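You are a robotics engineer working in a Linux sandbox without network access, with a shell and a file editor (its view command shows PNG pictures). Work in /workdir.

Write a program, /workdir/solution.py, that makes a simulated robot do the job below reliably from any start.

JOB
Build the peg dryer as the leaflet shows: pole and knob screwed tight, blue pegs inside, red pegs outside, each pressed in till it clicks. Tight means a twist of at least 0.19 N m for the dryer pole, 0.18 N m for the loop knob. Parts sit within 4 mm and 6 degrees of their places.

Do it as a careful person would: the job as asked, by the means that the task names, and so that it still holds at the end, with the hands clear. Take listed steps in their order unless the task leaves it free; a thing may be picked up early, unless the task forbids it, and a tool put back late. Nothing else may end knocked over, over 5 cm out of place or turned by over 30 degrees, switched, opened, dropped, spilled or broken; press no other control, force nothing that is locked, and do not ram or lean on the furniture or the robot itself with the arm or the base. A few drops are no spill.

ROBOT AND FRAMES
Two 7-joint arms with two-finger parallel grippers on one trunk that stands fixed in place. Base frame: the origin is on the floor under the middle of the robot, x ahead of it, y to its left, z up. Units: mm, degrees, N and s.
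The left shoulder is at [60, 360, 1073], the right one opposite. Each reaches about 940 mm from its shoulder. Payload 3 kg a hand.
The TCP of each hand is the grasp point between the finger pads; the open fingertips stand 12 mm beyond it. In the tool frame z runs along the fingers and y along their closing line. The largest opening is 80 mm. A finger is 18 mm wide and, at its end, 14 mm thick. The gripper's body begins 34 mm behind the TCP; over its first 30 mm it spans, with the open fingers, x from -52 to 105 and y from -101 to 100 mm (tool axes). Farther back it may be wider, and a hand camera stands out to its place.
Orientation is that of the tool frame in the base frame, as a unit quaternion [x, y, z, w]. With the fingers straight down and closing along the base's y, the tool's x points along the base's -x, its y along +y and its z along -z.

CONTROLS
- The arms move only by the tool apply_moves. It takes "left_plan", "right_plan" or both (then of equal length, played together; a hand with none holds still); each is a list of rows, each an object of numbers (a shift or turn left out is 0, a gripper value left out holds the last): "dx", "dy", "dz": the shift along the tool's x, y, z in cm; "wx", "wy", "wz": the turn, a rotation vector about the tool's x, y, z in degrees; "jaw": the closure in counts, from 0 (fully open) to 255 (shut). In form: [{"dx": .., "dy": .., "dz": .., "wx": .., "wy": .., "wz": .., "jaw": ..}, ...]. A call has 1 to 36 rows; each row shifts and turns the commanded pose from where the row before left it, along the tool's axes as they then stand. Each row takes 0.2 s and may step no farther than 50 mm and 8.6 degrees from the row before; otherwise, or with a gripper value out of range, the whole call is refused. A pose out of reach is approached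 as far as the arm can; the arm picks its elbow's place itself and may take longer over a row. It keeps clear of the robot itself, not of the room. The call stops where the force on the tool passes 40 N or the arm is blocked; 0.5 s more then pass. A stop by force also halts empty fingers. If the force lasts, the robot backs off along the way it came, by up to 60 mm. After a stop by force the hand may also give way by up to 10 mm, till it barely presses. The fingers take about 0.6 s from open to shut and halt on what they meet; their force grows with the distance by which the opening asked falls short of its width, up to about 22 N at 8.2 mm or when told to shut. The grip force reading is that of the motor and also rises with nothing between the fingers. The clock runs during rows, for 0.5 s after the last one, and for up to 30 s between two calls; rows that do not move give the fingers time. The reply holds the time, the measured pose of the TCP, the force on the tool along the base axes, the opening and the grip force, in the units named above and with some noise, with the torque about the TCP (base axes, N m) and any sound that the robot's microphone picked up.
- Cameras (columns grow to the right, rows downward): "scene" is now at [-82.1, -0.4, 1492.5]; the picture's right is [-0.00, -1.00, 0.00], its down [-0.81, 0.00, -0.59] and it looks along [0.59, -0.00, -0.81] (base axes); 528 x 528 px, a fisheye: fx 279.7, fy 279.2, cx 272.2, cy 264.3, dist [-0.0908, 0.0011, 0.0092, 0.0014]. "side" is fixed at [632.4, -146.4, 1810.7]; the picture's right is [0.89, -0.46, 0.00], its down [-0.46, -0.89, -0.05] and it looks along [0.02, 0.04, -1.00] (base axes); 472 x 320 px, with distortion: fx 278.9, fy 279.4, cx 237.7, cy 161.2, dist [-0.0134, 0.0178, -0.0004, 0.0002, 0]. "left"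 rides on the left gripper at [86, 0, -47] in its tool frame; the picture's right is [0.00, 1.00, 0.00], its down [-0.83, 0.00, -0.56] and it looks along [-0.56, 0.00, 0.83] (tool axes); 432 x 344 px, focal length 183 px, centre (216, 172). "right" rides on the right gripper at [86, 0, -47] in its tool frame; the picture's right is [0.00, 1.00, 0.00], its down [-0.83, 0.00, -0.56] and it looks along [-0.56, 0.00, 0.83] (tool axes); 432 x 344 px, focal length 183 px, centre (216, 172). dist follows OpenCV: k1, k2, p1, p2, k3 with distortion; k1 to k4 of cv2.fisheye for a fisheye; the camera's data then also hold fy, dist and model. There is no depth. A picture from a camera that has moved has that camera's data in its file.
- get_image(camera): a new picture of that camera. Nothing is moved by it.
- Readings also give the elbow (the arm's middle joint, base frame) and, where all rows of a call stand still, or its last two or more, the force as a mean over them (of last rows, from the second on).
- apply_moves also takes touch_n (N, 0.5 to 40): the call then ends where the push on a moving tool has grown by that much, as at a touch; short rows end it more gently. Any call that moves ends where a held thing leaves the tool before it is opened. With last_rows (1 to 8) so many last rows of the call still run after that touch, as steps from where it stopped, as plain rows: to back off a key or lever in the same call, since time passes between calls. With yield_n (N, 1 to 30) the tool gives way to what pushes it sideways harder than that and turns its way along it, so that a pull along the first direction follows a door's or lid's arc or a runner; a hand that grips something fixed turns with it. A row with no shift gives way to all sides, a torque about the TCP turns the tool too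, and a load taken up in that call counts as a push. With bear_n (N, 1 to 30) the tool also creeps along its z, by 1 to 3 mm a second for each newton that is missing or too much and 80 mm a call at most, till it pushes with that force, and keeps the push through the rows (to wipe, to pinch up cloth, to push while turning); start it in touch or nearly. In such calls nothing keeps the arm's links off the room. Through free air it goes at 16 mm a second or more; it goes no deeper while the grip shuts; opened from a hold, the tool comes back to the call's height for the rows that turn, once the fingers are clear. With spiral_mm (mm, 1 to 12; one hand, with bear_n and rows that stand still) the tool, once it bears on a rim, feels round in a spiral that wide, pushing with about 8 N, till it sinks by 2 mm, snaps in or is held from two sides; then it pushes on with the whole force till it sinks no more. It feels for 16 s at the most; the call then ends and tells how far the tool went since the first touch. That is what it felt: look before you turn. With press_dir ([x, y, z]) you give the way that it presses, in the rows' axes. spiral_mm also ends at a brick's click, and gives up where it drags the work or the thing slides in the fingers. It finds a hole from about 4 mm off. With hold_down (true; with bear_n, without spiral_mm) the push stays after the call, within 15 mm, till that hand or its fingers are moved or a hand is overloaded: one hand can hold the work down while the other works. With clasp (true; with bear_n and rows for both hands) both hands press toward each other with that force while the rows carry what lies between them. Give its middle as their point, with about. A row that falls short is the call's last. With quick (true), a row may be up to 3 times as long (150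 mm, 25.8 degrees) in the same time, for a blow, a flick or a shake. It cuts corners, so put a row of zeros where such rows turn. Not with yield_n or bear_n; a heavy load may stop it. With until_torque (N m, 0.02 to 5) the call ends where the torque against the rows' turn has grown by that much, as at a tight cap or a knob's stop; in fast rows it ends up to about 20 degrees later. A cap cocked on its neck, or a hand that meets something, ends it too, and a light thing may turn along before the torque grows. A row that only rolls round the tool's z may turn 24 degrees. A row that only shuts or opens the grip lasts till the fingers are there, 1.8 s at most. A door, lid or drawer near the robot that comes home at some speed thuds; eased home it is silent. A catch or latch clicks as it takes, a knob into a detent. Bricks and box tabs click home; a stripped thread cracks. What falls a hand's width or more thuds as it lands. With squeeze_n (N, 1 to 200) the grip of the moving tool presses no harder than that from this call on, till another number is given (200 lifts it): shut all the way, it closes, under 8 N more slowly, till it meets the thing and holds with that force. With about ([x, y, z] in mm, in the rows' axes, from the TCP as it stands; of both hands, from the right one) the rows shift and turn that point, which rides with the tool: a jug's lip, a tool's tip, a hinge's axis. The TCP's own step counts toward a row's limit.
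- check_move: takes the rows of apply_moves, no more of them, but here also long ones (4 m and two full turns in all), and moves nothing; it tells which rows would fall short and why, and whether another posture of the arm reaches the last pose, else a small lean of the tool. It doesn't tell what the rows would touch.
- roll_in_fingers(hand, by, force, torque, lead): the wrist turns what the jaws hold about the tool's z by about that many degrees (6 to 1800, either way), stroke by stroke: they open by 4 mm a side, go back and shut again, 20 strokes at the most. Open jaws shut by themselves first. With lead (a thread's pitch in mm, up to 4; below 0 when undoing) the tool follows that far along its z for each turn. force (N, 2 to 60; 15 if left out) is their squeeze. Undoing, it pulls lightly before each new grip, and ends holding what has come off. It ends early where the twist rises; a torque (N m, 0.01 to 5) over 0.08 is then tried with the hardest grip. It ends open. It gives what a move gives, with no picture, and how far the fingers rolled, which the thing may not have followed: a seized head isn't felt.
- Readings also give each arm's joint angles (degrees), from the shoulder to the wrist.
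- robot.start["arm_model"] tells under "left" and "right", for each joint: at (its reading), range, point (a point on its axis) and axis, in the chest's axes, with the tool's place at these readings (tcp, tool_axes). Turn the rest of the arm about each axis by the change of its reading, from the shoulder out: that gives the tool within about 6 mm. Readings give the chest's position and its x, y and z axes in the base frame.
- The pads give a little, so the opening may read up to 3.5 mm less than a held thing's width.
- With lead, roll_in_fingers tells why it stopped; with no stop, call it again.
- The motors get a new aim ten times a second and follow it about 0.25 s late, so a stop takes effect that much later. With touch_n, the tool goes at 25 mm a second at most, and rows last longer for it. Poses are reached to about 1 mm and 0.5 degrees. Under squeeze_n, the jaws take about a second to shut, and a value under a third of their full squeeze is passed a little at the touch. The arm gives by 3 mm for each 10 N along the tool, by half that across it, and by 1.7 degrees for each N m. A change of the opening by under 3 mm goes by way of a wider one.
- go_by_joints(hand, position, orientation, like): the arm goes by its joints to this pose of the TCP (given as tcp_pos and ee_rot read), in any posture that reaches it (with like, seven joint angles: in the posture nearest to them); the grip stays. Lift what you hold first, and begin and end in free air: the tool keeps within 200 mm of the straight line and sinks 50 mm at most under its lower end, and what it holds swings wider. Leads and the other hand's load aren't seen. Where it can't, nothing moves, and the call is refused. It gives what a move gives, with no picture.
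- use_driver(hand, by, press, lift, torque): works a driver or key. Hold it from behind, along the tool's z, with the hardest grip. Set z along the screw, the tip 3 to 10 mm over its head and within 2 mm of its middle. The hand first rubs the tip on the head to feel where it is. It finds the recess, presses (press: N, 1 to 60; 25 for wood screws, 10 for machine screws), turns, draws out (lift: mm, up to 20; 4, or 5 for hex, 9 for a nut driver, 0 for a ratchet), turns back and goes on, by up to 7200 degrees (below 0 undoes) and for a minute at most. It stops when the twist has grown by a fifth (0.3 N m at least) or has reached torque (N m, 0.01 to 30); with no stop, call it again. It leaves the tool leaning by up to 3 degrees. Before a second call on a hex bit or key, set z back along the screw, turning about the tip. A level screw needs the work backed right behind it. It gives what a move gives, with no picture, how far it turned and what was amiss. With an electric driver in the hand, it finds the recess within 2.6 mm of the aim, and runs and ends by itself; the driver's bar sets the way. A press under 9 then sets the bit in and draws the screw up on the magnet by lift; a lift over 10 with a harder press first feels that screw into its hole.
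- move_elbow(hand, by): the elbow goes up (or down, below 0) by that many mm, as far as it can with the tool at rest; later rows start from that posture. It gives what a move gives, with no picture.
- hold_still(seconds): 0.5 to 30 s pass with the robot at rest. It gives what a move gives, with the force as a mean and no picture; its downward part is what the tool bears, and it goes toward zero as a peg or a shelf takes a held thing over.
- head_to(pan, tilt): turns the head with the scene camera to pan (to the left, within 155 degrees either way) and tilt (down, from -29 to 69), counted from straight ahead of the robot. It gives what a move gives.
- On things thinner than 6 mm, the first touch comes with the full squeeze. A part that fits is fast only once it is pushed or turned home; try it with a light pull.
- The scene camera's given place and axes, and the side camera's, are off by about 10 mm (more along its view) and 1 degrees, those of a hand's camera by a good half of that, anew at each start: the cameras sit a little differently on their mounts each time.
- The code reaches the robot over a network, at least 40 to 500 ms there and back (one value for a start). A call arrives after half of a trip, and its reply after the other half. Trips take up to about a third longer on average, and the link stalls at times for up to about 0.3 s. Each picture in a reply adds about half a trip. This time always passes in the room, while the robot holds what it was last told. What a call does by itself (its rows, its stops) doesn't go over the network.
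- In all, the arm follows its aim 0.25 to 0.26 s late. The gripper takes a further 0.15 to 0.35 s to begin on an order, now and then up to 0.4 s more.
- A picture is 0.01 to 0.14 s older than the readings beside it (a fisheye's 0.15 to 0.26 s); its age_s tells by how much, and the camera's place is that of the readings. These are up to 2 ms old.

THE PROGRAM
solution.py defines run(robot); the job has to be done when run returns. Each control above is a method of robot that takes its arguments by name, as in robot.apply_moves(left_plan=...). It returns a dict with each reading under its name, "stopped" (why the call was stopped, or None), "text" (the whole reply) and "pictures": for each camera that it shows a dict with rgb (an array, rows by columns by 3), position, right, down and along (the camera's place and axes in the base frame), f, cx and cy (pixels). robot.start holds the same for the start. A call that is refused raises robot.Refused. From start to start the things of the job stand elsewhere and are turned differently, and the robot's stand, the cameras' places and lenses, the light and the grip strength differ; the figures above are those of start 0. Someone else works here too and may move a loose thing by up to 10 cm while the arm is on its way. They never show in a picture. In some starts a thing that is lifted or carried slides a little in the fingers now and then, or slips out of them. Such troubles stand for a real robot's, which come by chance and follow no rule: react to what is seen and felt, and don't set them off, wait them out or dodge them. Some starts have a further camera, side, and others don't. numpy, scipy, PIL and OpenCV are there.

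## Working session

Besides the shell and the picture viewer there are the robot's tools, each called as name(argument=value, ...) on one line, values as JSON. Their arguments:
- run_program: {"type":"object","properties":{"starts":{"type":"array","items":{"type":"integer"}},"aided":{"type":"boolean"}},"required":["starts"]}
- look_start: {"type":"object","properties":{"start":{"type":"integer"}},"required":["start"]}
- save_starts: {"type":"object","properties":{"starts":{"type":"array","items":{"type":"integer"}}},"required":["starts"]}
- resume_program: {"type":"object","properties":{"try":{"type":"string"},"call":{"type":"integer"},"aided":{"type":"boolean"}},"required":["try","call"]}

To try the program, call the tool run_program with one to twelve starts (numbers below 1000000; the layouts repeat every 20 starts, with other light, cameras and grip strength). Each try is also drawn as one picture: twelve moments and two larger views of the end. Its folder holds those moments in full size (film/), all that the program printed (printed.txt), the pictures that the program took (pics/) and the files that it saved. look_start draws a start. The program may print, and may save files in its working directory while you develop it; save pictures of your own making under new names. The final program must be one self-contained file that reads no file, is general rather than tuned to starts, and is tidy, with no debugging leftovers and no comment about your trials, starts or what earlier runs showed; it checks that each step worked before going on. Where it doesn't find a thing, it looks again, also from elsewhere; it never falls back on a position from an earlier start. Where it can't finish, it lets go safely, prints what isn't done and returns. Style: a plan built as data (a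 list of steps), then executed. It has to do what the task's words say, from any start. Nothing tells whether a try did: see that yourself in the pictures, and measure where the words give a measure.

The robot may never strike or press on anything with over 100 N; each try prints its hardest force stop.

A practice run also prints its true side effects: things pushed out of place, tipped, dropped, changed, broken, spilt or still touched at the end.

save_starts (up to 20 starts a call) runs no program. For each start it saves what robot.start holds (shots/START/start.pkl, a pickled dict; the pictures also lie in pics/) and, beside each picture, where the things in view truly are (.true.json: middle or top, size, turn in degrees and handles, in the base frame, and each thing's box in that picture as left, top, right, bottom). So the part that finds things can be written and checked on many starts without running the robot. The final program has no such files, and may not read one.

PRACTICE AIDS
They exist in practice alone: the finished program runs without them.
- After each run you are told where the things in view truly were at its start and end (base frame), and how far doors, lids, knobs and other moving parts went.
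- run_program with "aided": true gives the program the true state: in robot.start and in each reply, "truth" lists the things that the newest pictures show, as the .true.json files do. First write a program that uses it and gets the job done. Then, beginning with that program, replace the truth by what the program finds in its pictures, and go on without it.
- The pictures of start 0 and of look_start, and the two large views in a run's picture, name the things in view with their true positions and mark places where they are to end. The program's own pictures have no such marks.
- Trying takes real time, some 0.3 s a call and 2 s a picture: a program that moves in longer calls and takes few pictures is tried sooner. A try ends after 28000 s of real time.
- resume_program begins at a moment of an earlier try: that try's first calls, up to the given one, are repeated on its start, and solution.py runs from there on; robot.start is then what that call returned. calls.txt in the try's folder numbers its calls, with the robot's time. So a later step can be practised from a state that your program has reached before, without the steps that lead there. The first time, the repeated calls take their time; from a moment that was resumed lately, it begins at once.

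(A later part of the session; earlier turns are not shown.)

```bash
cd /workdir; pkill -f dev/drop.py; wc -l src/*.py dev/*.py; cat src/a_geom.py
```

```text
   313 src/a_geom.py
   283 src/b_vision.py
   318 src/c_hand.py
   132 src/d_parts.py
   338 src/e_bench.py
   511 src/f_job.py
    13 dev/build.py
    40 dev/drop.py
    76 dev/dry.py
    25 dev/e1.py
    34 dev/e10.py
    47 dev/e11.py
    22 dev/e12.py
    82 dev/e13.py
    38 dev/e2.py
    38 dev/e3.py
    41 dev/e4.py
    44 dev/e5.py
    20 dev/e6.py
    17 dev/e7.py
    26 dev/e8.py
    31 dev/e9.py
    85 dev/lib0.py
    20 dev/m1.py
    42 dev/m2.py
    29 dev/m3.py
    70 dev/meas.py
    52 dev/off.py
    30 dev/rep.py
    12 dev/stat.py
     3 dev/sub.py
    29 dev/t1.py
    15 dev/t2.py
    16 dev/t3.py
    15 dev/t4.py
    25 dev/t5.py
     9 dev/t6.py
    15 dev/view.py
   102 dev/wrap.py
     1 dev/x1.py
    24 dev/x_drop.py
  3083 total
"""Builds the peg dryer with two arms.

Every part is a small solid model.  The hand cameras find the parts by their outlines and
measure them by their edges; each part is then gripped, measured in the fingers, carried
over its place and seated by touch.  PLAN, at the end, lists the steps.
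"""
import contextlib
import functools
import itertools
import re
from collections import namedtuple

import cv2
import numpy as np
from scipy.spatial.transform import Rotation

inv = np.linalg.inv
norm = np.linalg.norm


class Trouble(Exception):
    """Something did not go as planned; the step is tried again from what is known now."""


# ----------------------------------------------------------------------------------------
# Poses: 4 x 4 matrices, in mm and degrees

def shift(x=0.0, y=0.0, z=0.0):
    pose = np.eye(4)
    pose[:3, 3] = x, y, z
    return pose


def turn(x=0.0, y=0.0, z=0.0):
    pose = np.eye(4)
    pose[:3, :3] = cv2.Rodrigues(np.radians([x, y, z]))[0]
    return pose


def down(yaw, pitch=0.0):
    """Fingers down, the camera looking along yaw; pitch swings the fingertips that way."""
    return turn(z=yaw) @ turn(y=180 - pitch)


def about(frame, motion):
    """A motion given in the frame's axes, as a motion in the base frame."""
    return frame @ motion @ inv(frame)


def moved(pose, points):
    return points @ np.swapaxes(pose[..., :3, :3], -1, -2) + pose[..., None, :3, 3]


def place_of(pose):
    return pose[:3, 3]


def rotvec(pose):
    return Rotation.from_matrix(pose[:3, :3]).as_rotvec(degrees=True)


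def yaw_of(pose):
    return np.degrees(np.arctan2(pose[1, 0] - pose[0, 1], pose[0, 0] + pose[1, 1]))


def angle_between(a, b):
    return np.degrees(np.arccos(np.clip(a @ b / norm(a) / norm(b), -1, 1)))


def tilt_of(pose):
    return np.degrees(np.arccos(np.clip(pose[2, 2], -1, 1)))


def lean_of(tool):
    return 180 - tilt_of(tool)


def wrap(angle, period=360.0):
    return (angle + period / 2) % period - period / 2


def steps(reach, step):
    count = int(round(reach / step))
    return np.arange(-count, count + 1) * step


def grid(x=(0,), y=(0,), z=(0,), wx=(0,), wy=(0,), wz=(0,)):
    """All combinations of the given shifts and turns, one a row."""
    return np.stack(np.meshgrid(x, y, z, wx, wy, wz), -1).reshape(-1, 6).astype(float)


def spins(period):
    """The turns about z that leave a thing of that period the same; 0 stands for a round thing."""
    return [turn(z=angle) for angle in range(0, 360, period or 15)]


def motions(rows):
    stack = np.tile(np.eye(4), (len(rows), 1, 1))
    stack[:, :3, :3] = Rotation.from_rotvec(rows[:, 3:], degrees=True).as_matrix()
    stack[:, :3, 3] = rows[:, :3]
    return stack


# ----------------------------------------------------------------------------------------
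# Solid models.  Edge samples are rows of a point and the edge's direction there.

SPACING = 2.5
SKIN = 0.25


def line(a, b):
    a, b = np.array(a, float), np.array(b, float)
    count = max(1, int(norm(b - a) / SPACING))
    along = (np.arange(count)[:, None] + 1) / (count + 1)
    return np.hstack([a + along * (b - a), np.tile((b - a) / norm(b - a), (count, 1))])


def ring(radius, z):
    angle = np.linspace(0, 2 * np.pi, max(20, int(2 * np.pi * radius / SPACING)), endpoint=False)
    c, s = np.cos(angle), np.sin(angle)
    return np.c_[radius * c, radius * s, z + 0 * c, -s, c, 0 * c]


def slab(low, high, eye, rays):
    a, b = (low - eye) / (rays + 1e-9), (high - eye) / (rays + 1e-9)
    return np.minimum(a, b), np.maximum(a, b)


class Solid:
    """A convex solid in its own frame, with holes right through it."""

    def __init__(self, at, holes):
        self.at = np.eye(4) if at is None else at
        self.back = inv(self.at)
        self.holes = holes

    def crossing(self, eye, rays, grow):
        """Where the rays from the eye enter and leave, in ray lengths."""
        return self.span(moved(self.back, eye[None])[0], rays @ self.at[:3, :3], grow)

    def hides(self, eye, rays, filled):
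        enter, leave = self.crossing(eye, rays, -SKIN)
        leave = leave if filled else np.minimum(leave, 1)
        hidden = (enter > 0) & (enter < leave)
        for hole in () if filled else self.holes:
            first, last = hole.crossing(eye, rays, SKIN)
            hidden &= (first > enter) | (last < leave)
        return hidden

    def distance(self, points):
        outside = self.outside(moved(self.back, points))
        for hole in self.holes:
            within = -hole.outside(moved(hole.back, points))[..., :-1].max(-1)
            outside[..., 0] = np.maximum(outside[..., 0], within)
        return norm(np.maximum(outside, 0), axis=-1) + np.minimum(outside.max(-1), 0)

    def edges(self, eye=None):
        rows = self.corners
        if eye is not None:
            rows = np.vstack([rows, *self.flanks(moved(self.back, eye[None])[0])])
        rows = np.hstack([moved(self.at, rows[:, :3]), rows[:, 3:] @ self.at[:3, :3].T])
        return np.vstack([rows] + [hole.edges() for hole in self.holes])


class Block(Solid):
    def __init__(self, x, y, z, at=None, holes=()):
        super().__init__(at, holes)
        self.low, self.high = np.array([x, y, z], float).T
        pairs = itertools.combinations(np.array(list(itertools.product(x, y, z))), 2)
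        self.corners = np.vstack([line(a, b) for a, b in pairs if np.count_nonzero(a != b) == 1])

    def span(self, eye, rays, grow):
        enter, leave = slab(self.low - grow, self.high + grow, eye, rays)
        return enter.max(1), leave.min(1)

    def outside(self, points):
        return np.maximum(self.low - points, points - self.high)

    def flanks(self, eye):
        return []


class Rod(Solid):
    """A cylinder along z, or a cone where the lower radius is given.  Rims are the ends that show as edges."""

    def __init__(self, radius, z, lower=None, at=None, holes=(), rims=(0, 1)):
        super().__init__(at, holes)
        self.z, self.radii = z, (lower or radius, radius)
        self.corners = np.vstack([np.zeros((0, 6))] + [ring(self.radii[end], z[end]) for end in rims])

    def span(self, eye, rays, grow):
        enter, leave = slab(self.z[0] - grow, self.z[1] + grow, eye[2], rays[:, 2])
        square = (rays[:, :2] ** 2).sum(1) + 1e-9
        middle = -(rays[:, :2] @ eye[:2]) / square
        half = middle ** 2 - (eye[:2] @ eye[:2] - (min(self.radii) + grow) ** 2) / square
        half = np.sign(half) * np.sqrt(np.abs(half))
        return np.maximum(enter, middle - half), np.minimum(leave, middle + half)

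    def outside(self, points):
        x, y, z = np.moveaxis(points, -1, 0)
        return np.stack([np.hypot(x, y) - max(self.radii), np.maximum(self.z[0] - z, z - self.z[1])], -1)

    def flanks(self, eye):
        """The two lines along which the sight grazes the mantle."""
        slope = (self.radii[1] - self.radii[0]) / (self.z[1] - self.z[0])
        cosine = (self.radii[0] + slope * (eye[2] - self.z[0])) / (norm(eye[:2]) + 1e-9)
        if abs(cosine) >= 1:
            return []
        angles = np.arctan2(eye[1], eye[0]) + np.arccos(cosine) * np.array([-1, 1])
        return [line(*[(r * np.cos(a), r * np.sin(a), h) for r, h in zip(self.radii, self.z)]) for a in angles]


def box(x, y, z, **more):
    """A block centred on the z axis."""
    return Block((-x / 2, x / 2), (-y / 2, y / 2), z, **more)


def tube(radius, bore, z):
    return Rod(radius, z, holes=[Rod(bore, z)])


class Shape:
    """Solids, the colour that shows them, and the turn after which they look the same (0: any)."""

    def __init__(self, solids, colour=None, period=0):
        self.solids, self.colour, self.period = solids, colour, period
        self.points = np.vstack([solid.edges(eye)[:, :3] for solid in solids for eye in np.eye(3)[:2] * 1e3])
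        self.points = self.points[np.unique(np.round(self.points / 3), axis=0, return_index=True)[1]]
        rims = [solid.edges(np.full(3, 1e3))[:, :3] for solid in solids]
        self.core = np.vstack([(rim[::3] + rim.mean(0)) / 2 for rim in rims])
        self.middle = (self.points.min(0) + self.points.max(0)) / 2
        self.radius = norm(self.points - self.middle, axis=1).max()
        self.height = self.points[:, 2].max()


class Body:
    def __init__(self, kind, pose, shape=None):
        self.kind, self.pose, self.shape = kind, pose, shape or SHAPES[kind]

    @property
    def middle(self):
        return moved(self.pose, self.shape.middle[None])[0]

    @property
    def points(self):
        return moved(self.pose, self.shape.points)

    def copy(self, pose=None):
        return Body(self.kind, self.pose if pose is None else pose, self.shape)

    def hides(self, eye, points, filled=False):
        """Which points lie behind the body, or with filled, anywhere within its outline."""
        local = moved(inv(self.pose), np.vstack([eye, points]))
        eye, rays = local[0], local[1:] - local[0]
        hidden = np.zeros(len(rays), bool)
        near = norm(np.cross(self.shape.middle - eye, rays), axis=1) < self.shape.radius * norm(rays, axis=1)
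        if near.any():
            hidden[near] = np.any([solid.hides(eye, rays[near], filled) for solid in self.shape.solids], 0)
        return hidden

    def distance(self, points):
        local = moved(inv(self.pose), points)
        return np.min([solid.distance(local) for solid in self.shape.solids], 0)

    def near(self, others, reach=0):
        """Those of the others that may be within reach of the body."""
        middle, reach = self.middle, self.shape.radius + reach
        return [other for other in others if other is not self and norm(other.middle - middle) < reach + other.shape.radius]

    def clearance(self, others, most=30):
        """The distance to the nearest of the others, up to most; negative where they overlap."""
        points = self.points
        return min([most] + [min(other.distance(points).min(), self.distance(other.points).min())
                             for other in self.near(others, most)])


PEG = [Rod(6, (0, 7), lower=3.2, rims=[0]), Rod(6, (7, 42), rims=[]), Rod(6.9, (41.7, 54)), Rod(10, (54, 64.3)),
       Rod(8.5, (64.3, 66), lower=10, rims=[1])]
SOCKETS = [box(10.8, 10.8, (0, 22), at=turn(z=a) @ shift(18)) for a in (0, 90, 180, 270)]
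LOOP = [Rod(3, (-4, 4), at=shift(z=27) @ turn(y=a) @ shift(12.2), rims=[]) for a in range(-216, 37, 36)]
SHAPES = {
    "foot": Shape([Rod(76, (0.8, 12.4)), Rod(13.8, (14, 20.5)), Rod(4.8, (21.8, 35.4))], "white"),
    "dish": Shape([tube(69.9, 66.4, (0.5, 17.8)), tube(66.4, 14.8, (1.5, 3))], "teal"),
    "pole": Shape([Rod(15.9, (0.8, 14.6)), Rod(11, (16, 134)), Rod(18, (137, 139.8)), Rod(5.9, (140, 180.5)),
                   Rod(3.7, (181.5, 196.5))], "white"),
    "hub": Shape([box(56, 56, (0, 22), holes=SOCKETS + [Rod(6.5, (0, 22))])], "teal", 90),
    "arm": Shape([Block((-6, 116), (-11, 11), (17, 29), holes=[Rod(7.4, (17, 29), at=shift(x)) for x in (55, 101)]),
                  box(10, 10, (0, 17))], "white", 360),
    "disc": Shape([tube(26.8, 6.5, (0.6, 8.5))], "teal"),
    "knob": Shape([Rod(15.1, (0.8, 17.8))] + LOOP, "white", 180),
    "blue peg": Shape(PEG, "blue"),
    "red peg": Shape(PEG, "red"),
}

# The hand in the tool frame.
PALM = Shape([box(52, 202, (-64, -34)), box(64, 206, (-104, -64)), Block((-52, -26), (-18, 18), (-80, -40)),
              Block((32, 106), (-14, 14), (-84, -34)), Rod(48, (-270, -104))])
FINGER = [((-9.5, 9.5), (0, 14.5), (-6, 12)), ((-10, 10), (4, 19), (-18, -6)), ((-11, 11), (4, 25), (-34, -18))]


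@functools.lru_cache(None)
def finger_shape(width):
    return Shape([Block(*spans, side @ shift(y=width / 2)) for side in spins(180) for spans in FINGER])


def fingers_at(tool, width):
    return Body("gripper", tool, finger_shape(round(width)))


def palm_at(tool):
    return Body("gripper", tool, PALM)
```

```bash
cd /workdir; cat src/b_vision.py
```

```text
# ----------------------------------------------------------------------------------------
# Vision

CAMERA = shift(85.8, 0, -47.45) @ turn(y=-34.2) @ turn(z=90)
TILE = 60
SCATTER = np.vstack([np.zeros(6), np.random.default_rng(0).normal(size=(1000, 6))]) * [1, 1, 1, 1.5, 1.5, 1.5]
Sighting = namedtuple("Sighting", "view body points pixels normals sides weights")


class View:
    """A picture of a hand camera, with the hand's pose and load at that moment."""

    def __init__(self, hand, picture, nominal):
        self.hand, self.nominal, self.tool = hand, nominal, nominal @ inv(CAMERA)
        self.load = hand.load and hand.load.copy(self.tool @ hand.hold)
        self.riders = [palm_at(self.tool), fingers_at(self.tool, hand.width)] + ([self.load] if self.load else [])
        self.focal, self.centre = picture["f"], np.array([picture["cx"], picture["cy"]]) - 0.5
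        self.rgb = cv2.GaussianBlur(np.asarray(picture["rgb"], np.float32), (0, 0), 0.6)
        self.size = np.array(self.rgb.shape[1::-1])
        red, green, blue = cv2.split(self.rgb)
        total, least, most = red + green + blue + 24, self.rgb.min(2) + 8, self.rgb.max(2) + 8
        self.colours = {"teal": np.maximum(green - red, 0) / total / 0.12,
                        "red": np.maximum(red - 2 * green + np.minimum(blue, red / 2), 0) / total / 0.16,
                        "blue": np.maximum(blue - green, 0) / total / 0.10,
                        "white": (np.log(least) + least / most) / 0.35}

    @property
    def pose(self):
        return self.nominal @ self.hand.mount

    def project(self, points):
        local = moved(inv(self.pose), points)
        return local[..., :2] / np.maximum(local[..., 2:], 1.0) * self.focal + self.centre

    def rays(self, pixels):
        return np.c_[(pixels - self.centre) / self.focal, np.ones(len(pixels))] @ self.pose[:3, :3].T

    def inside(self, pixels, margin=3):
        return ((pixels > margin) & (pixels < self.size - 1 - margin)).all(-1)

    def sample(self, image, pixels):
        pixels = pixels.astype(np.float32)
        return cv2.remap(image, pixels[..., 0], pixels[..., 1], cv2.INTER_LINEAR, borderMode=cv2.BORDER_REPLICATE)

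    def edges(self, body, others):
        """The body's visible edge points; for each, a step of one pixel across the edge, and
        whether that step leads out of the body's outline (1), into it (-1) or neither (0)."""
        eye = place_of(self.pose)
        local_eye = moved(inv(body.pose), eye[None])[0]
        rows = np.vstack([solid.edges(local_eye) for solid in body.shape.solids])
        points, along = moved(body.pose, rows[:, :3]), rows[:, 3:] @ body.pose[:3, :3].T
        keep = self.inside(self.project(points)) & ~body.hides(eye, points)
        points, along = points[keep], along[keep]
        across = np.cross(along, points - eye)
        across /= norm(across, axis=1)[:, None] + 1e-9
        across *= ((points - eye) @ self.pose[:3, 2])[:, None] / self.focal
        keep = np.ones(len(points), bool)
        for other in [*others, *self.riders]:
            if other is not body:
                for side in (-2, 2) if other.kind == "gripper" else (0,):
                    keep &= ~other.hides(eye, points + side * across)
        points, across = points[keep], across[keep]
        sides = body.hides(eye, points - 1.5 * across, True).astype(int) - body.hides(eye, points + 1.5 * across, True)
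        return points, across, sides

    def scores(self, body, others, moves, width, by_colour=True):
        """How well the picture shows the body after each of the moves (up to 1), judged by the contrast
        width mm to both sides of its edges: in its own colour along the outline, or in any colour."""
        points, across, sides = self.edges(body, others)
        if by_colour:
            points, across = points[sides != 0], (across * sides[:, None])[sides != 0]
        if len(points) < 10:
            return np.zeros(len(moves))
        across = across * np.maximum(1.3, width / norm(across, axis=1))[:, None]
        every = len(points) // (60 if by_colour else 120) + 1
        inner, outer = (self.project(moved(moves, (points + s * across)[::every])) for s in (-1, 1))
        if by_colour:
            image = self.colours[body.shape.colour]
            contrast = np.clip(self.sample(image, inner) - self.sample(image, outer), -1, 1)
        else:
            a, b = self.sample(self.rgb, inner), self.sample(self.rgb, outer)
            contrast = np.tanh(norm(a - b, axis=2) / (0.1 * (a + b).mean(2) + 12))
        return (contrast * self.inside(inner)).mean(1)

    def shows(self, body, others):
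        """The share of the body that is in the picture and not behind the hand or another part."""
        points, eye = body.points[::4], place_of(self.pose)
        seen = self.inside(self.project(points))
        for other in [other for other in others if other.shape.colour] + self.riders:
            if other is not body:
                seen &= ~other.hides(eye, points)
        return seen.mean()

    def sight(self, body, others, reach):
        """Finds the body's edges in the picture, up to reach pixels from where they should be."""
        points, across, sides = self.edges(body, others)
        if not len(points):
            return None
        pixels = self.project(points)
        along = self.project(points + np.cross(across, self.rays(pixels))) - pixels
        normals = np.c_[-along[:, 1], along[:, 0]] / (norm(along, axis=1)[:, None] + 1e-9)
        normals *= np.sign((normals * (self.project(points + across) - pixels)).sum(1))[:, None]
        offsets = steps(reach + 1, 0.25)
        profile = self.sample(self.rgb, pixels[:, None] + offsets[:, None] * normals[:, None])
        slope, offsets = norm(profile[:, 4:] - profile[:, :-4], axis=2), offsets[2:-2]
        left, middle, right = slope[:, :-2], slope[:, 1:-1], slope[:, 2:]
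        peaks = middle * (middle >= left) * (middle > right) * np.exp(-0.5 * (offsets[1:-1] / reach) ** 2)
        best = np.arange(len(points)), peaks.argmax(1)
        left, middle, right = left[best], middle[best], right[best]
        found = offsets[1:-1][best[1]] + 0.125 * (left - right) / np.minimum(left - 2 * middle + right, -1e-6)
        weights = np.clip((middle - 3) / 12, 0, 1) * (peaks[best] > 0)
        return Sighting(self, body, moved(inv(body.pose), points),
                        pixels + np.where(weights > 0, found, 0)[:, None] * normals, normals, sides, weights)


def misses(sighting):
    """How far each edge point of the model lies from the edge in the picture, in pixels."""
    view, body = sighting.view, sighting.body
    return ((view.project(moved(body.pose, sighting.points)) - sighting.pixels) * sighting.normals).sum(1)


class Freedom:
    """A way in which bodies may move together: the spreads of three shifts and three turns along the
    frame's axes.  Without bodies it stands for the camera on its mount."""

    def __init__(self, bodies, frame, spread):
        self.bodies, self.frame, self.spread = bodies, frame, np.maximum(spread, 1e-3)
        self.used = np.zeros(6)

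    def slopes(self, sighting, points, pull):
        if self.bodies and sighting.body not in self.bodies:
            return np.zeros((len(points), 6))
        frame, sign = (self.frame, 1) if self.bodies else (sighting.view.pose, -1)
        axes = frame[:3, :3]
        return sign * np.hstack([pull @ axes, np.radians(np.cross(points - place_of(frame), pull) @ axes)])

    def take(self, step, hand):
        self.used += step
        motion = shift(*step[:3]) @ turn(*step[3:])
        for body in self.bodies:
            body.pose = about(self.frame, motion) @ body.pose
        if not self.bodies:
            hand.mount = hand.mount @ motion

    def scan(self, views, others, rows, width, by_colour=True, judges=None):
        """Takes the row of shifts and turns after which the pictures show the bodies best, and returns its score."""
        moves = about(self.frame, motions(rows))
        scores = np.mean([view.scores(body, others, moves, width, by_colour)
                          for view in views for body in judges or self.bodies], 0)
        best = np.argmax(scores - 0.01 * norm((self.used + rows) / self.spread, axis=1))
        self.take(rows[best], views[0].hand)
        return scores[best]


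def adjust(sightings, freedoms, scale):
    """Robust least squares that lays the models' edges on the sighted ones.  Each outline may
    also look a little swollen or shrunk."""
    count = 6 * len(freedoms)
    stiffness = np.r_[np.concatenate([f.spread for f in freedoms]), np.full(len(sightings), 0.2)] ** -2.0
    for _ in range(3):
        matrix = np.diag(stiffness)
        gradient = stiffness * np.r_[np.concatenate([f.used for f in freedoms]), np.zeros(len(sightings))]
        for index, seen in enumerate(sightings):
            camera, points = seen.view.pose, moved(seen.body.pose, seen.points)
            local = moved(inv(camera), points)
            pull = np.c_[seen.normals, -(seen.normals * local[:, :2]).sum(1) / local[:, 2]]
            pull = (pull * seen.view.focal / local[:, 2:]) @ camera[:3, :3].T
            slopes = np.zeros((len(points), len(stiffness)))
            slopes[:, :count] = np.hstack([f.slopes(seen, points, pull) for f in freedoms])
            slopes[:, count + index] = seen.sides
            error = misses(seen)
            weighted = slopes.T * seen.weights / (1 + (error / scale) ** 2) / 0.7 ** 2
            matrix += weighted @ slopes
            gradient += weighted @ error
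        step = -np.linalg.solve(matrix, gradient)
        for index, freedom in enumerate(freedoms):
            freedom.take(step[6 * index:6 * index + 6], sightings[0].view.hand)


def fit(views, bodies, freedoms, others, reaches=(3, 2, 1.5, 1.25)):
    """Refines the bodies' poses.  Returns, for each body, the share of its outline that the pictures bear out."""
    sightings = []
    for reach in reaches:
        sightings = [view.sight(body, others, reach) for view in views for body in bodies]
        sightings = [seen for seen in sightings if seen]
        if sightings:
            adjust(sightings, freedoms, reach / 3)
    support = {}
    for body in bodies:
        borne = [((np.abs(misses(s)) < 0.8) & (s.weights > 0.1))[s.sides != 0] for s in sightings if s.body is body]
        support[body] = sum(b.sum() for b in borne) / max(12, sum(len(b) for b in borne))
    return support


def sight_frame(view, point):
    """A frame at the point whose z runs along the line of sight."""
    ray = moved(inv(view.pose), point[None])[0]
    axis = np.cross([0, 0, 1], ray / norm(ray))
    frame = view.pose @ turn(*np.degrees(axis * np.arcsin(norm(axis)) / (norm(axis) + 1e-9)))
    frame[:3, 3] = point
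    return frame


def fit_mount(views, bodies, others):
    """Finds how the camera sits on its hand, from pictures of bodies that stand on one table.
    Returns by how much that table is higher than was thought."""
    sightings, rows = [], grid(steps(20, 2), steps(20, 2), steps(16, 8))
    for view, body in itertools.product(views, bodies):
        if view.shows(body, others) > 0.6 * max(v.shows(body, others) for v in views):
            home = body.pose
            Freedom([body], sight_frame(view, body.middle), [10] * 6).scan([view], others, rows, 2)
            if fit([view], [body], [Freedom([body], body.pose, [3, 3, 3, 0, 0, 3])], others)[body] > 0.55:
                sightings.append(view.sight(body, others, 1.5))
            body.pose = home
    sightings = [seen for seen in sightings if seen]
    if len({seen.view for seen in sightings}) < 4:
        raise Trouble("too few good pictures to adjust the camera")
    table = Freedom(bodies, np.eye(4), [0, 0, 20, 0, 0, 0])
    freedoms = [Freedom([], None, [8, 8, 8, 1, 1, 1]), table]
    freedoms += [Freedom([b], b.pose, [20, 20, 0.2, 0, 0, 10 * (b.shape.period > 0)]) for b in bodies]
    for scale in (10, 3, 1):
        adjust(sightings, freedoms, scale)
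    if np.median(list(fit(views, bodies, freedoms, others, (2, 1.5, 1.25)).values())) < 0.55:
        raise Trouble("the pictures don't agree on how the camera sits")
    return table.used[2]


def best_views(views, body, others):
    """The views that show most of the body, and how much of it the best one shows."""
    shares = np.array([view.shows(body, others) for view in views])
    return [view for view, share in zip(views, shares) if share >= 0.7 * shares.max()], shares.max()


def search(views, kind, rests, spots, others):
    """Bodies of a kind that the pictures show near the spots, with their scores, best first.
    A rest is a pose in which such a body may lie at the origin, and the turn after which that repeats."""
    shape, guesses = SHAPES[kind], []
    patch = grid(steps(40, 5), steps(40, 5))[:, :3]
    for view, (rest, period), spot in itertools.product(views, rests, spots):
        pixels = view.project(patch + spot + [0, 0, moved(rest, shape.middle[None])[0, 2]])
        tint = view.sample(view.colours[shape.colour], pixels[None])[0][view.inside(pixels)]
        if len(tint) > 30 and np.ptp(tint) > 0.9:
            rows = grid(steps(TILE / 2, 5), steps(TILE / 2, 5), wz=steps(18 * (period > 0), 9))
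            for yaw in np.arange(0, max(period, 1), 45):
                body = Body(kind, shift(*spot) @ turn(z=yaw) @ rest)
                score = Freedom([body], shift(*spot), [100] * 6).scan([view], others, rows, 4)
                if score > 0.35 and not overlaps(body, others):
                    guesses.append((score, body, period))
    found = []
    for _, body, period in sorted(guesses, key=lambda guess: -guess[0])[:60]:
        (showing, share), frame = best_views(views, body, others), shift(*body.middle)
        rows = grid(steps(6, 1.5), steps(6, 1.5), wz=steps(6 * (period > 0), 2))
        Freedom([body], frame, [10] * 6).scan(showing, others, rows, 2)
        rows = grid(steps(3, 1), steps(3, 1))
        score = np.mean([Freedom([body.copy()], frame, [10] * 6).scan([view], others, rows, 1.5) for view in showing])
        found.append((score * min(1, share / 0.6), body))
    return sorted(found, key=lambda item: -item[0])


def polish(views, guess, others, level):
    """Measures a body that was roughly found: as lying level, or else at any height and tilt.
    Returns how well the pictures bear it out (up to 1), and the body."""
    body = guess.copy()
    if not level:
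        rivals = [guess.copy() for _ in views]
        scores = [Freedom([rival], sight_frame(view, guess.middle), [200] * 6).scan(views, others, grid(z=steps(50, 2)), 3)
                  for view, rival in zip(views, rivals)]
        body = rivals[int(np.argmax(scores))]
        for size in (6, 6, 3, 3, 1.5):
            Freedom([body], shift(*body.middle), [20] * 6).scan(views, others, SCATTER * size, max(1.5, size / 2))
    views, share = best_views(views, body, others)
    freedom = Freedom([body], shift(*body.middle), [3, 3, 0.3, 0.3, 0.3, 3] if level else [3] * 6)
    support = fit(views, [body], [freedom], others)[body]
    scores = [freedom.scan(views, others, grid(), 1, by_colour) for by_colour in (True, False)]
    return np.mean([support, *scores]) * min(1, share / 0.5), body


def overlaps(body, others):
    """Whether the body would stand where one of the other parts does."""
    return any(min(a.distance(moved(b.pose, b.shape.core)).min() for a, b in ((body, other), (other, body))) < -1
               for other in body.near(others) if other.shape.colour)
```

```bash
cd /workdir; cat src/c_hand.py
```

```text
# ----------------------------------------------------------------------------------------
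# Arms

ROW_KEYS = ("dx", "dy", "dz", "wx", "wy", "wz")
STRETCH = 713
WRIST_TURN = 156


class Hand:
    """One arm with its gripper and camera.  aim is the commanded pose and pose the measured one.
    load is the part in the fingers, grasp the way it was taken, and hold its pose in the tool frame."""

    def __init__(self, robot, side):
        self.robot, self.side, self.sign = robot, side, 1 if side == "left" else -1
        self.shoulder = np.array(robot.start["chest position"]) + [60, 360 * self.sign, 0]
        self.load = self.grasp = self.hold = self.gripped = None
        self.read(robot.start)
        self.aim, self.mount = self.pose, np.eye(4)
        self.offset = place_of(self.pose @ CAMERA) - robot.start["pictures"][side]["position"]

    def read(self, reply):
        self.pose = shift(*reply[self.side + "_tcp_pos"])
        self.pose[:3, :3] = Rotation.from_quat(reply[self.side + "_ee_rot"]).as_matrix()
        self.force, self.elbow = (np.array(reply[self.side + key]) for key in ("_ft_force", "_elbow"))
        self.width, self.text = reply[self.side + "_width"], reply["text"]
        if self.load:
            self.load.pose = self.pose @ self.hold

    def look(self):
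        picture = self.robot.get_image(camera=self.side)["pictures"][self.side]
        self.offset += 0.15 * np.clip(place_of(self.pose @ CAMERA) - picture["position"] - self.offset, -0.5, 0.5)
        nominal = shift(*(picture["position"] + self.offset))
        axes = np.array([picture[key] for key in ("right", "down", "along")]).T
        nominal[:3, :3] = Rotation.from_matrix(axes).as_matrix()
        return View(self, picture, nominal)

    def holds(self, width):
        """Whether the shut fingers are as far apart as a thing of that width would keep them."""
        return max(1.5, width - 4.5) < self.width < width + 3

    def heard_click(self):
        return "snap" in self.text or "click" in self.text

    def bearing(self, point):
        return np.degrees(np.arctan2(point[1] - self.shoulder[1], point[0] - self.shoulder[0]))

    def split(self, pose):
        """The tool's lean as a rotation vector, its yaw, and that yaw as counted from the wrist's middle."""
        upright = pose @ turn(y=180)
        middle = self.bearing(place_of(pose) - 207 * pose[:3, 2]) - 45 * self.sign
        twist = wrap(yaw_of(upright) - middle)
        return rotvec(upright @ turn(z=-middle - twist)), middle + twist, twist

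    def yaw(self, pose):
        return self.split(pose)[1]

    def twist(self, pose):
        return self.split(pose)[2]

    def wrist(self, pose):
        axis = pose[:3, 2]
        flange = place_of(pose) - 207 * axis
        back = self.shoulder - flange
        back -= axis * (back @ axis)
        return flange + 88 * back / norm(back)

    def slack(self, pose):
        """What the arm has to spare at the pose: mm of stretch, or degrees of a wrist joint."""
        forearm = self.wrist(pose) - self.shoulder
        return min(STRETCH - norm(forearm), norm(forearm) - 300, WRIST_TURN - abs(self.twist(pose)),
                   angle_between(forearm, pose[:3, 2]) - 35)

    def between(self, start, end, pace=np.inf, count=None):
        """Poses on the straight way to the end, at most pace mm and a row's turn apart."""
        (lean, yaw, _), (last_lean, last_yaw, _) = self.split(start), self.split(end)
        way = place_of(end) - place_of(start)
        count = count or int(max(norm(way) / pace, (abs(last_yaw - yaw) + norm(last_lean - lean)) / 8.2)) + 1
        return [shift(*(place_of(start) + part * way)) @ turn(*(lean + part * (last_lean - lean)))
                @ down(yaw + part * (last_yaw - yaw)) for part in np.arange(1, count + 1) / count]

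    def raise_elbow(self):
        """Brings the elbow back over the line from shoulder to wrist, if it has wandered aside."""
        aside = np.cross([0, 0, 1], self.wrist(self.pose) - self.shoulder)
        if abs((self.elbow - self.shoulder) @ aside) > 70 * norm(aside):
            with contextlib.suppress(self.robot.Refused):
                self.read(self.robot.move_elbow(hand=self.side, by=150))

    def path(self):
        return Path(self)

    def play(self, rows, poses, **options):
        """Sends the rows, which lead through the poses.  Returns whether a touch or a torque ended them early."""
        reply = self.robot.apply_moves(**{self.side + "_plan": rows}, **options)
        self.read(reply)
        stopped, miss = reply["stopped"] or "", inv(poses[-1]) @ self.pose
        if "row's line" in stopped:
            number = re.search(r"in row (\d+)", self.text)
            self.aim = self.reached(poses[:int(number.group(1)) + 1] if number else poses)
        elif stopped or "out of reach" in self.text:
            self.aim = self.pose
        else:
            share = 0.25 * (norm(self.force) < 2.5)
            self.aim = poses[-1] @ shift(*(share * place_of(miss))) @ turn(*(share * rotvec(miss)))
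        if "left the tool" in stopped:
            self.load = None
            raise Trouble("the part slipped out of the fingers")
        if stopped and "asked" not in stopped:
            raise Trouble(stopped)
        if "out of reach" in self.text and norm(place_of(miss)) > 4 and not stopped:
            raise Trouble("a pose was out of reach")
        return bool(stopped)

    def reached(self, poses):
        """The pose on the line of the last move through the poses that is nearest to the tool."""
        end = place_of(poses[-1])
        ways = [end - place_of(pose) for pose in reversed(poses)]
        way = next((way / norm(way) for way in ways if norm(way) > 0.01), np.zeros(3))
        return shift(*(way * ((place_of(self.pose) - end) @ way))) @ poses[-1]


class Path:
    """The rows of one hand's motion, put together move by move."""

    def __init__(self, hand):
        self.hand, self.poses, self.rows = hand, [hand.aim], []

    def add(self, pose):
        step = inv(self.poses[-1]) @ pose
        self.rows.append(dict(zip(ROW_KEYS, np.round(np.r_[place_of(step) / 10, rotvec(step)], 5).tolist())))
        self.poses.append(pose)
        return self

    def to(self, *goals, pace=40, width=None):
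        """Straight moves through the goals, pace mm a row; the fingers go to the width meanwhile."""
        first = len(self.rows)
        for goal in goals:
            for pose in self.hand.between(self.poses[-1], goal, pace):
                self.add(pose)
        if width is not None:
            self.rows[first]["jaw"] = int(round(255 * (1 - width / 80)))
        return self

    def up(self, height, pace):
        return self.to(shift(z=height) @ self.poses[-1], pace=pace)

    def back(self, length, pace):
        return self.to(self.poses[-1] @ shift(z=-length), pace=pace)

    def jaw(self, width):
        return self.to(self.poses[-1], width=width)

    def rest(self, count):
        return self.to(*self.poses[-1:] * count)

    def roll(self, angle, pitch=0.0):
        """Turns about the tool's axis, clockwise from above, and follows a thread of that pitch."""
        count = int(abs(angle) / 20) + 1
        for _ in range(count):
            self.add(self.poses[-1] @ turn(z=angle / count) @ shift(z=pitch * angle / 360 / count))
        return self

    def swing(self, axis, angle, step, pitch=0.0):
        """Turns clockwise about an upright line through the point axis, step degrees a row."""
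        count = int(abs(angle) / step) + 1
        motion = about(shift(*axis), turn(z=-angle / count) @ shift(z=-pitch * angle / 360 / count))
        for _ in range(count):
            self.add(motion @ self.poses[-1])
        return self

    def run(self, **options):
        """Returns whether a touch or a torque, as asked for in the options, ended the motion early."""
        return any(self.hand.play(self.rows[first:first + 36], self.poses[first:first + 37], **options)
                   for first in range(0, len(self.rows), 36))


def cheapest(options, extra, tolerance=0):
    """The least total cost, within the tolerance, and the thing that has it.  Options are pairs of a cost
    and a thing; extra tells what a thing costs besides, and is asked only while that can matter."""
    least, best = np.inf, None
    for cost, thing in sorted(options, key=lambda option: option[0]):
        if cost + tolerance >= least:
            break
        cost += extra(thing)
        if cost < least:
            least, best = cost, thing
    return least, best


class Clutter:
    """What a hand has to keep off: the bodies and the table.  Gaps are told up to 30 mm."""

    def __init__(self, hand, bodies, table):
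        self.hand, self.bodies, self.table, self.costs = hand, bodies, table, {}
        points = np.vstack([np.zeros((1, 3))] + [body.points for body in bodies])
        self.points = points[np.unique(np.round(points / 4), axis=0, return_index=True)[1]]

    def side_gap(self, body, lowest):
        """The gap between the body and those edges that are higher than lowest."""
        near = self.points[self.points[:, 2] > lowest]
        near = near[norm(near - body.middle, axis=1) < body.shape.radius + 30]
        return body.distance(near).min(initial=30)

    def face_gap(self, body):
        """The gap between the body's edges and the faces round it."""
        points = body.points
        return min([30, points[:, 2].min() - self.table] + [b.distance(points).min() for b in body.near(self.bodies, 16)])

    def arm_gap(self, pose):
        """The gap round palm, wrist and forearm.  The wrist's housing bulges towards the robot's middle."""
        hand, palm = self.hand, palm_at(pose)
        wrist, lowest = hand.wrist(pose), palm.points[:, 2].min()
        along = hand.shoulder - wrist
        axes = np.array([axis / norm(axis) for axis in (along, hand.sign * np.cross(along, pose[:3, 2]))])
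        floor = wrist[2] + min(0, 75 * axes[1, 2]) - 58
        high = self.points[self.points[:, 2] > floor - 30] - wrist
        housing = norm(high - np.clip(high @ axes.T, [-30, 0], [250, 75]) @ axes, axis=1).min(initial=88) - 58
        return min(housing, self.side_gap(palm, lowest - 30), min(floor, lowest) - self.table)

    def gap(self, pose, width):
        """The gap round the whole hand and its load."""
        hand = self.hand
        riders = [fingers_at(pose, width)] + ([hand.load.copy(pose @ hand.hold)] if hand.load else [])
        return min([self.arm_gap(pose)] + [min(self.face_gap(body), self.side_gap(body, body.points[:, 2].min() - 30))
                                           for body in riders])

    def cost(self, poses, width, margin=1.5):
        """How awkward the poses are to work at; infinite if one is out of reach or too close to something."""
        worst = 0
        for pose in poses:
            key = (np.round(pose, 2) + 0.0).tobytes(), width, margin
            if key not in self.costs:
                self.costs[key] = self.pose_cost(pose, width, margin)
            worst = max(worst, self.costs[key])
            if worst == np.inf:
                break
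        return worst

    def pose_cost(self, pose, width, margin):
        slack = self.hand.slack(pose)
        if slack < margin:
            return np.inf
        fingers = fingers_at(pose, width)
        wide, side = self.arm_gap(pose), self.side_gap(fingers, fingers.points[:, 2].min() + 3)
        if wide < 1.5 + margin or side < margin or self.face_gap(fingers) < margin - 3:
            return np.inf
        return 0.5 * max(0, 20 - slack) + 2 * max(0, 15 - wide) + 2 * max(0, 6 - side)



class Route:
    """The search for a hand's way to a goal that stays within reach and clear of everything.
    Where an end is close to something, the gap has to widen with the distance from that end."""

    def __init__(self, clutter, goal, width):
        self.clutter, self.hand, self.width, self.legs = clutter, clutter.hand, width, {}
        self.ends = self.hand.aim, goal
        self.gaps = [(place_of(pose), clutter.gap(pose, width)) for pose in self.ends]
        self.least_slack = min(0, self.hand.slack(self.hand.aim)) - 2

    def is_free(self, pose, margin):
        needed = min([margin] + [min(gap, gap / 2) - 1 + norm(place_of(pose) - end) / 6 for end, gap in self.gaps])
        return self.hand.slack(pose) > self.least_slack and self.clutter.gap(pose, self.width) > needed

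    def is_clear(self, start, end, margin):
        key = start.tobytes(), end.tobytes(), margin
        if key not in self.legs:
            poses = self.hand.between(start, end, margin)
            self.legs[key] = all(self.is_free(pose, margin) for first in (3, 1, 2, 0) for pose in poses[first::4])
        return self.legs[key]

    def exits(self, pose):
        backs = [[pose], [pose, pose @ shift(z=-80)]] if lean_of(pose) > 20 else [[pose]]
        return [way + [shift(z=rise) @ way[-1]] * (rise > 0) for way in backs for rise in (10, *range(0, 300, 30))
                if way[-1][2, 3] + rise < max(self.clutter.table + 380, pose[2, 3] + 1)]

    def plain(self, margin):
        """The shortest free way that goes back along the fingers, up, across with a swerve towards the
        shoulder, and in again; or None."""
        home, ways = (self.hand.shoulder - place_of(self.ends[1])) * [1, 1, 0], []
        for out, into in itertools.product(*map(self.exits, self.ends)):
            halfway = self.hand.between(out[-1], into[-1], count=2)[0]
            ways += [out + [shift(*(pull * home / norm(home))) @ halfway] * (pull > 0) + into[::-1] for pull in (0, 90, 180)]
        for way in sorted(ways, key=lambda way: sum(norm(place_of(b) - place_of(a)) for a, b in zip(way, way[1:]))):
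            legs = list(zip(way, way[1:]))
            if all(self.is_clear(*leg, margin) for leg in legs[:1] + legs[:0:-1]):
                return way[1:]
        return None

    def grow(self, tree, target, margin):
        """Goes towards the target from the tree's nearest tip, as far as that is free.  A tree is a list of
        ways from its root.  Returns the new way, and whether it ends at the target."""
        way = min(tree, key=lambda way: norm((way[-1] - target)[:3] * [130, 130, 130, 1]))
        poses = self.hand.between(way[-1], target, margin)
        free = list(itertools.takewhile(lambda pose: self.is_free(pose, margin), poses))
        arrived = len(free) == len(poses)
        if arrived or len(free) > 1:
            way = way + [target if arrived else free[len(free) * 2 // 3]]
            tree.append(way)
        return way, arrived

    def winding(self, margin):
        """A free way of any shape, from trees that grow at both ends until they meet; or None."""
        trees, random = [[[end]] for end in self.ends], np.random.default_rng(0)
        for count in range(1200):
            x, y, z, lean_x, lean_y, yaw = random.normal([-20, 0, 50, 0, 0, 0], [80, 80, 80, 20, 20, 40]) * random.random() * 1.5
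            tips = trees[count % 2]
            tip = tips[random.integers(len(tips))][-1]
            out, _ = self.grow(tips, shift(x, y, z) @ about(shift(*place_of(tip)), turn(lean_x, lean_y, yaw)) @ tip, margin)
            into, met = self.grow(trees[1 - count % 2], out[-1], margin) if out[-1] is tips[-1][-1] else (None, False)
            if met:
                return self.shortened((out + into[-2::-1])[::1 - 2 * (count % 2)], margin)
        return None

    def shortened(self, way, margin):
        if len(way) == 1:
            return []
        last = next(index for index in range(len(way) - 1, 0, -1) if index == 1 or self.is_clear(way[0], way[index], 2 * margin))
        return [way[last]] + self.shortened(way[last:], margin)
```

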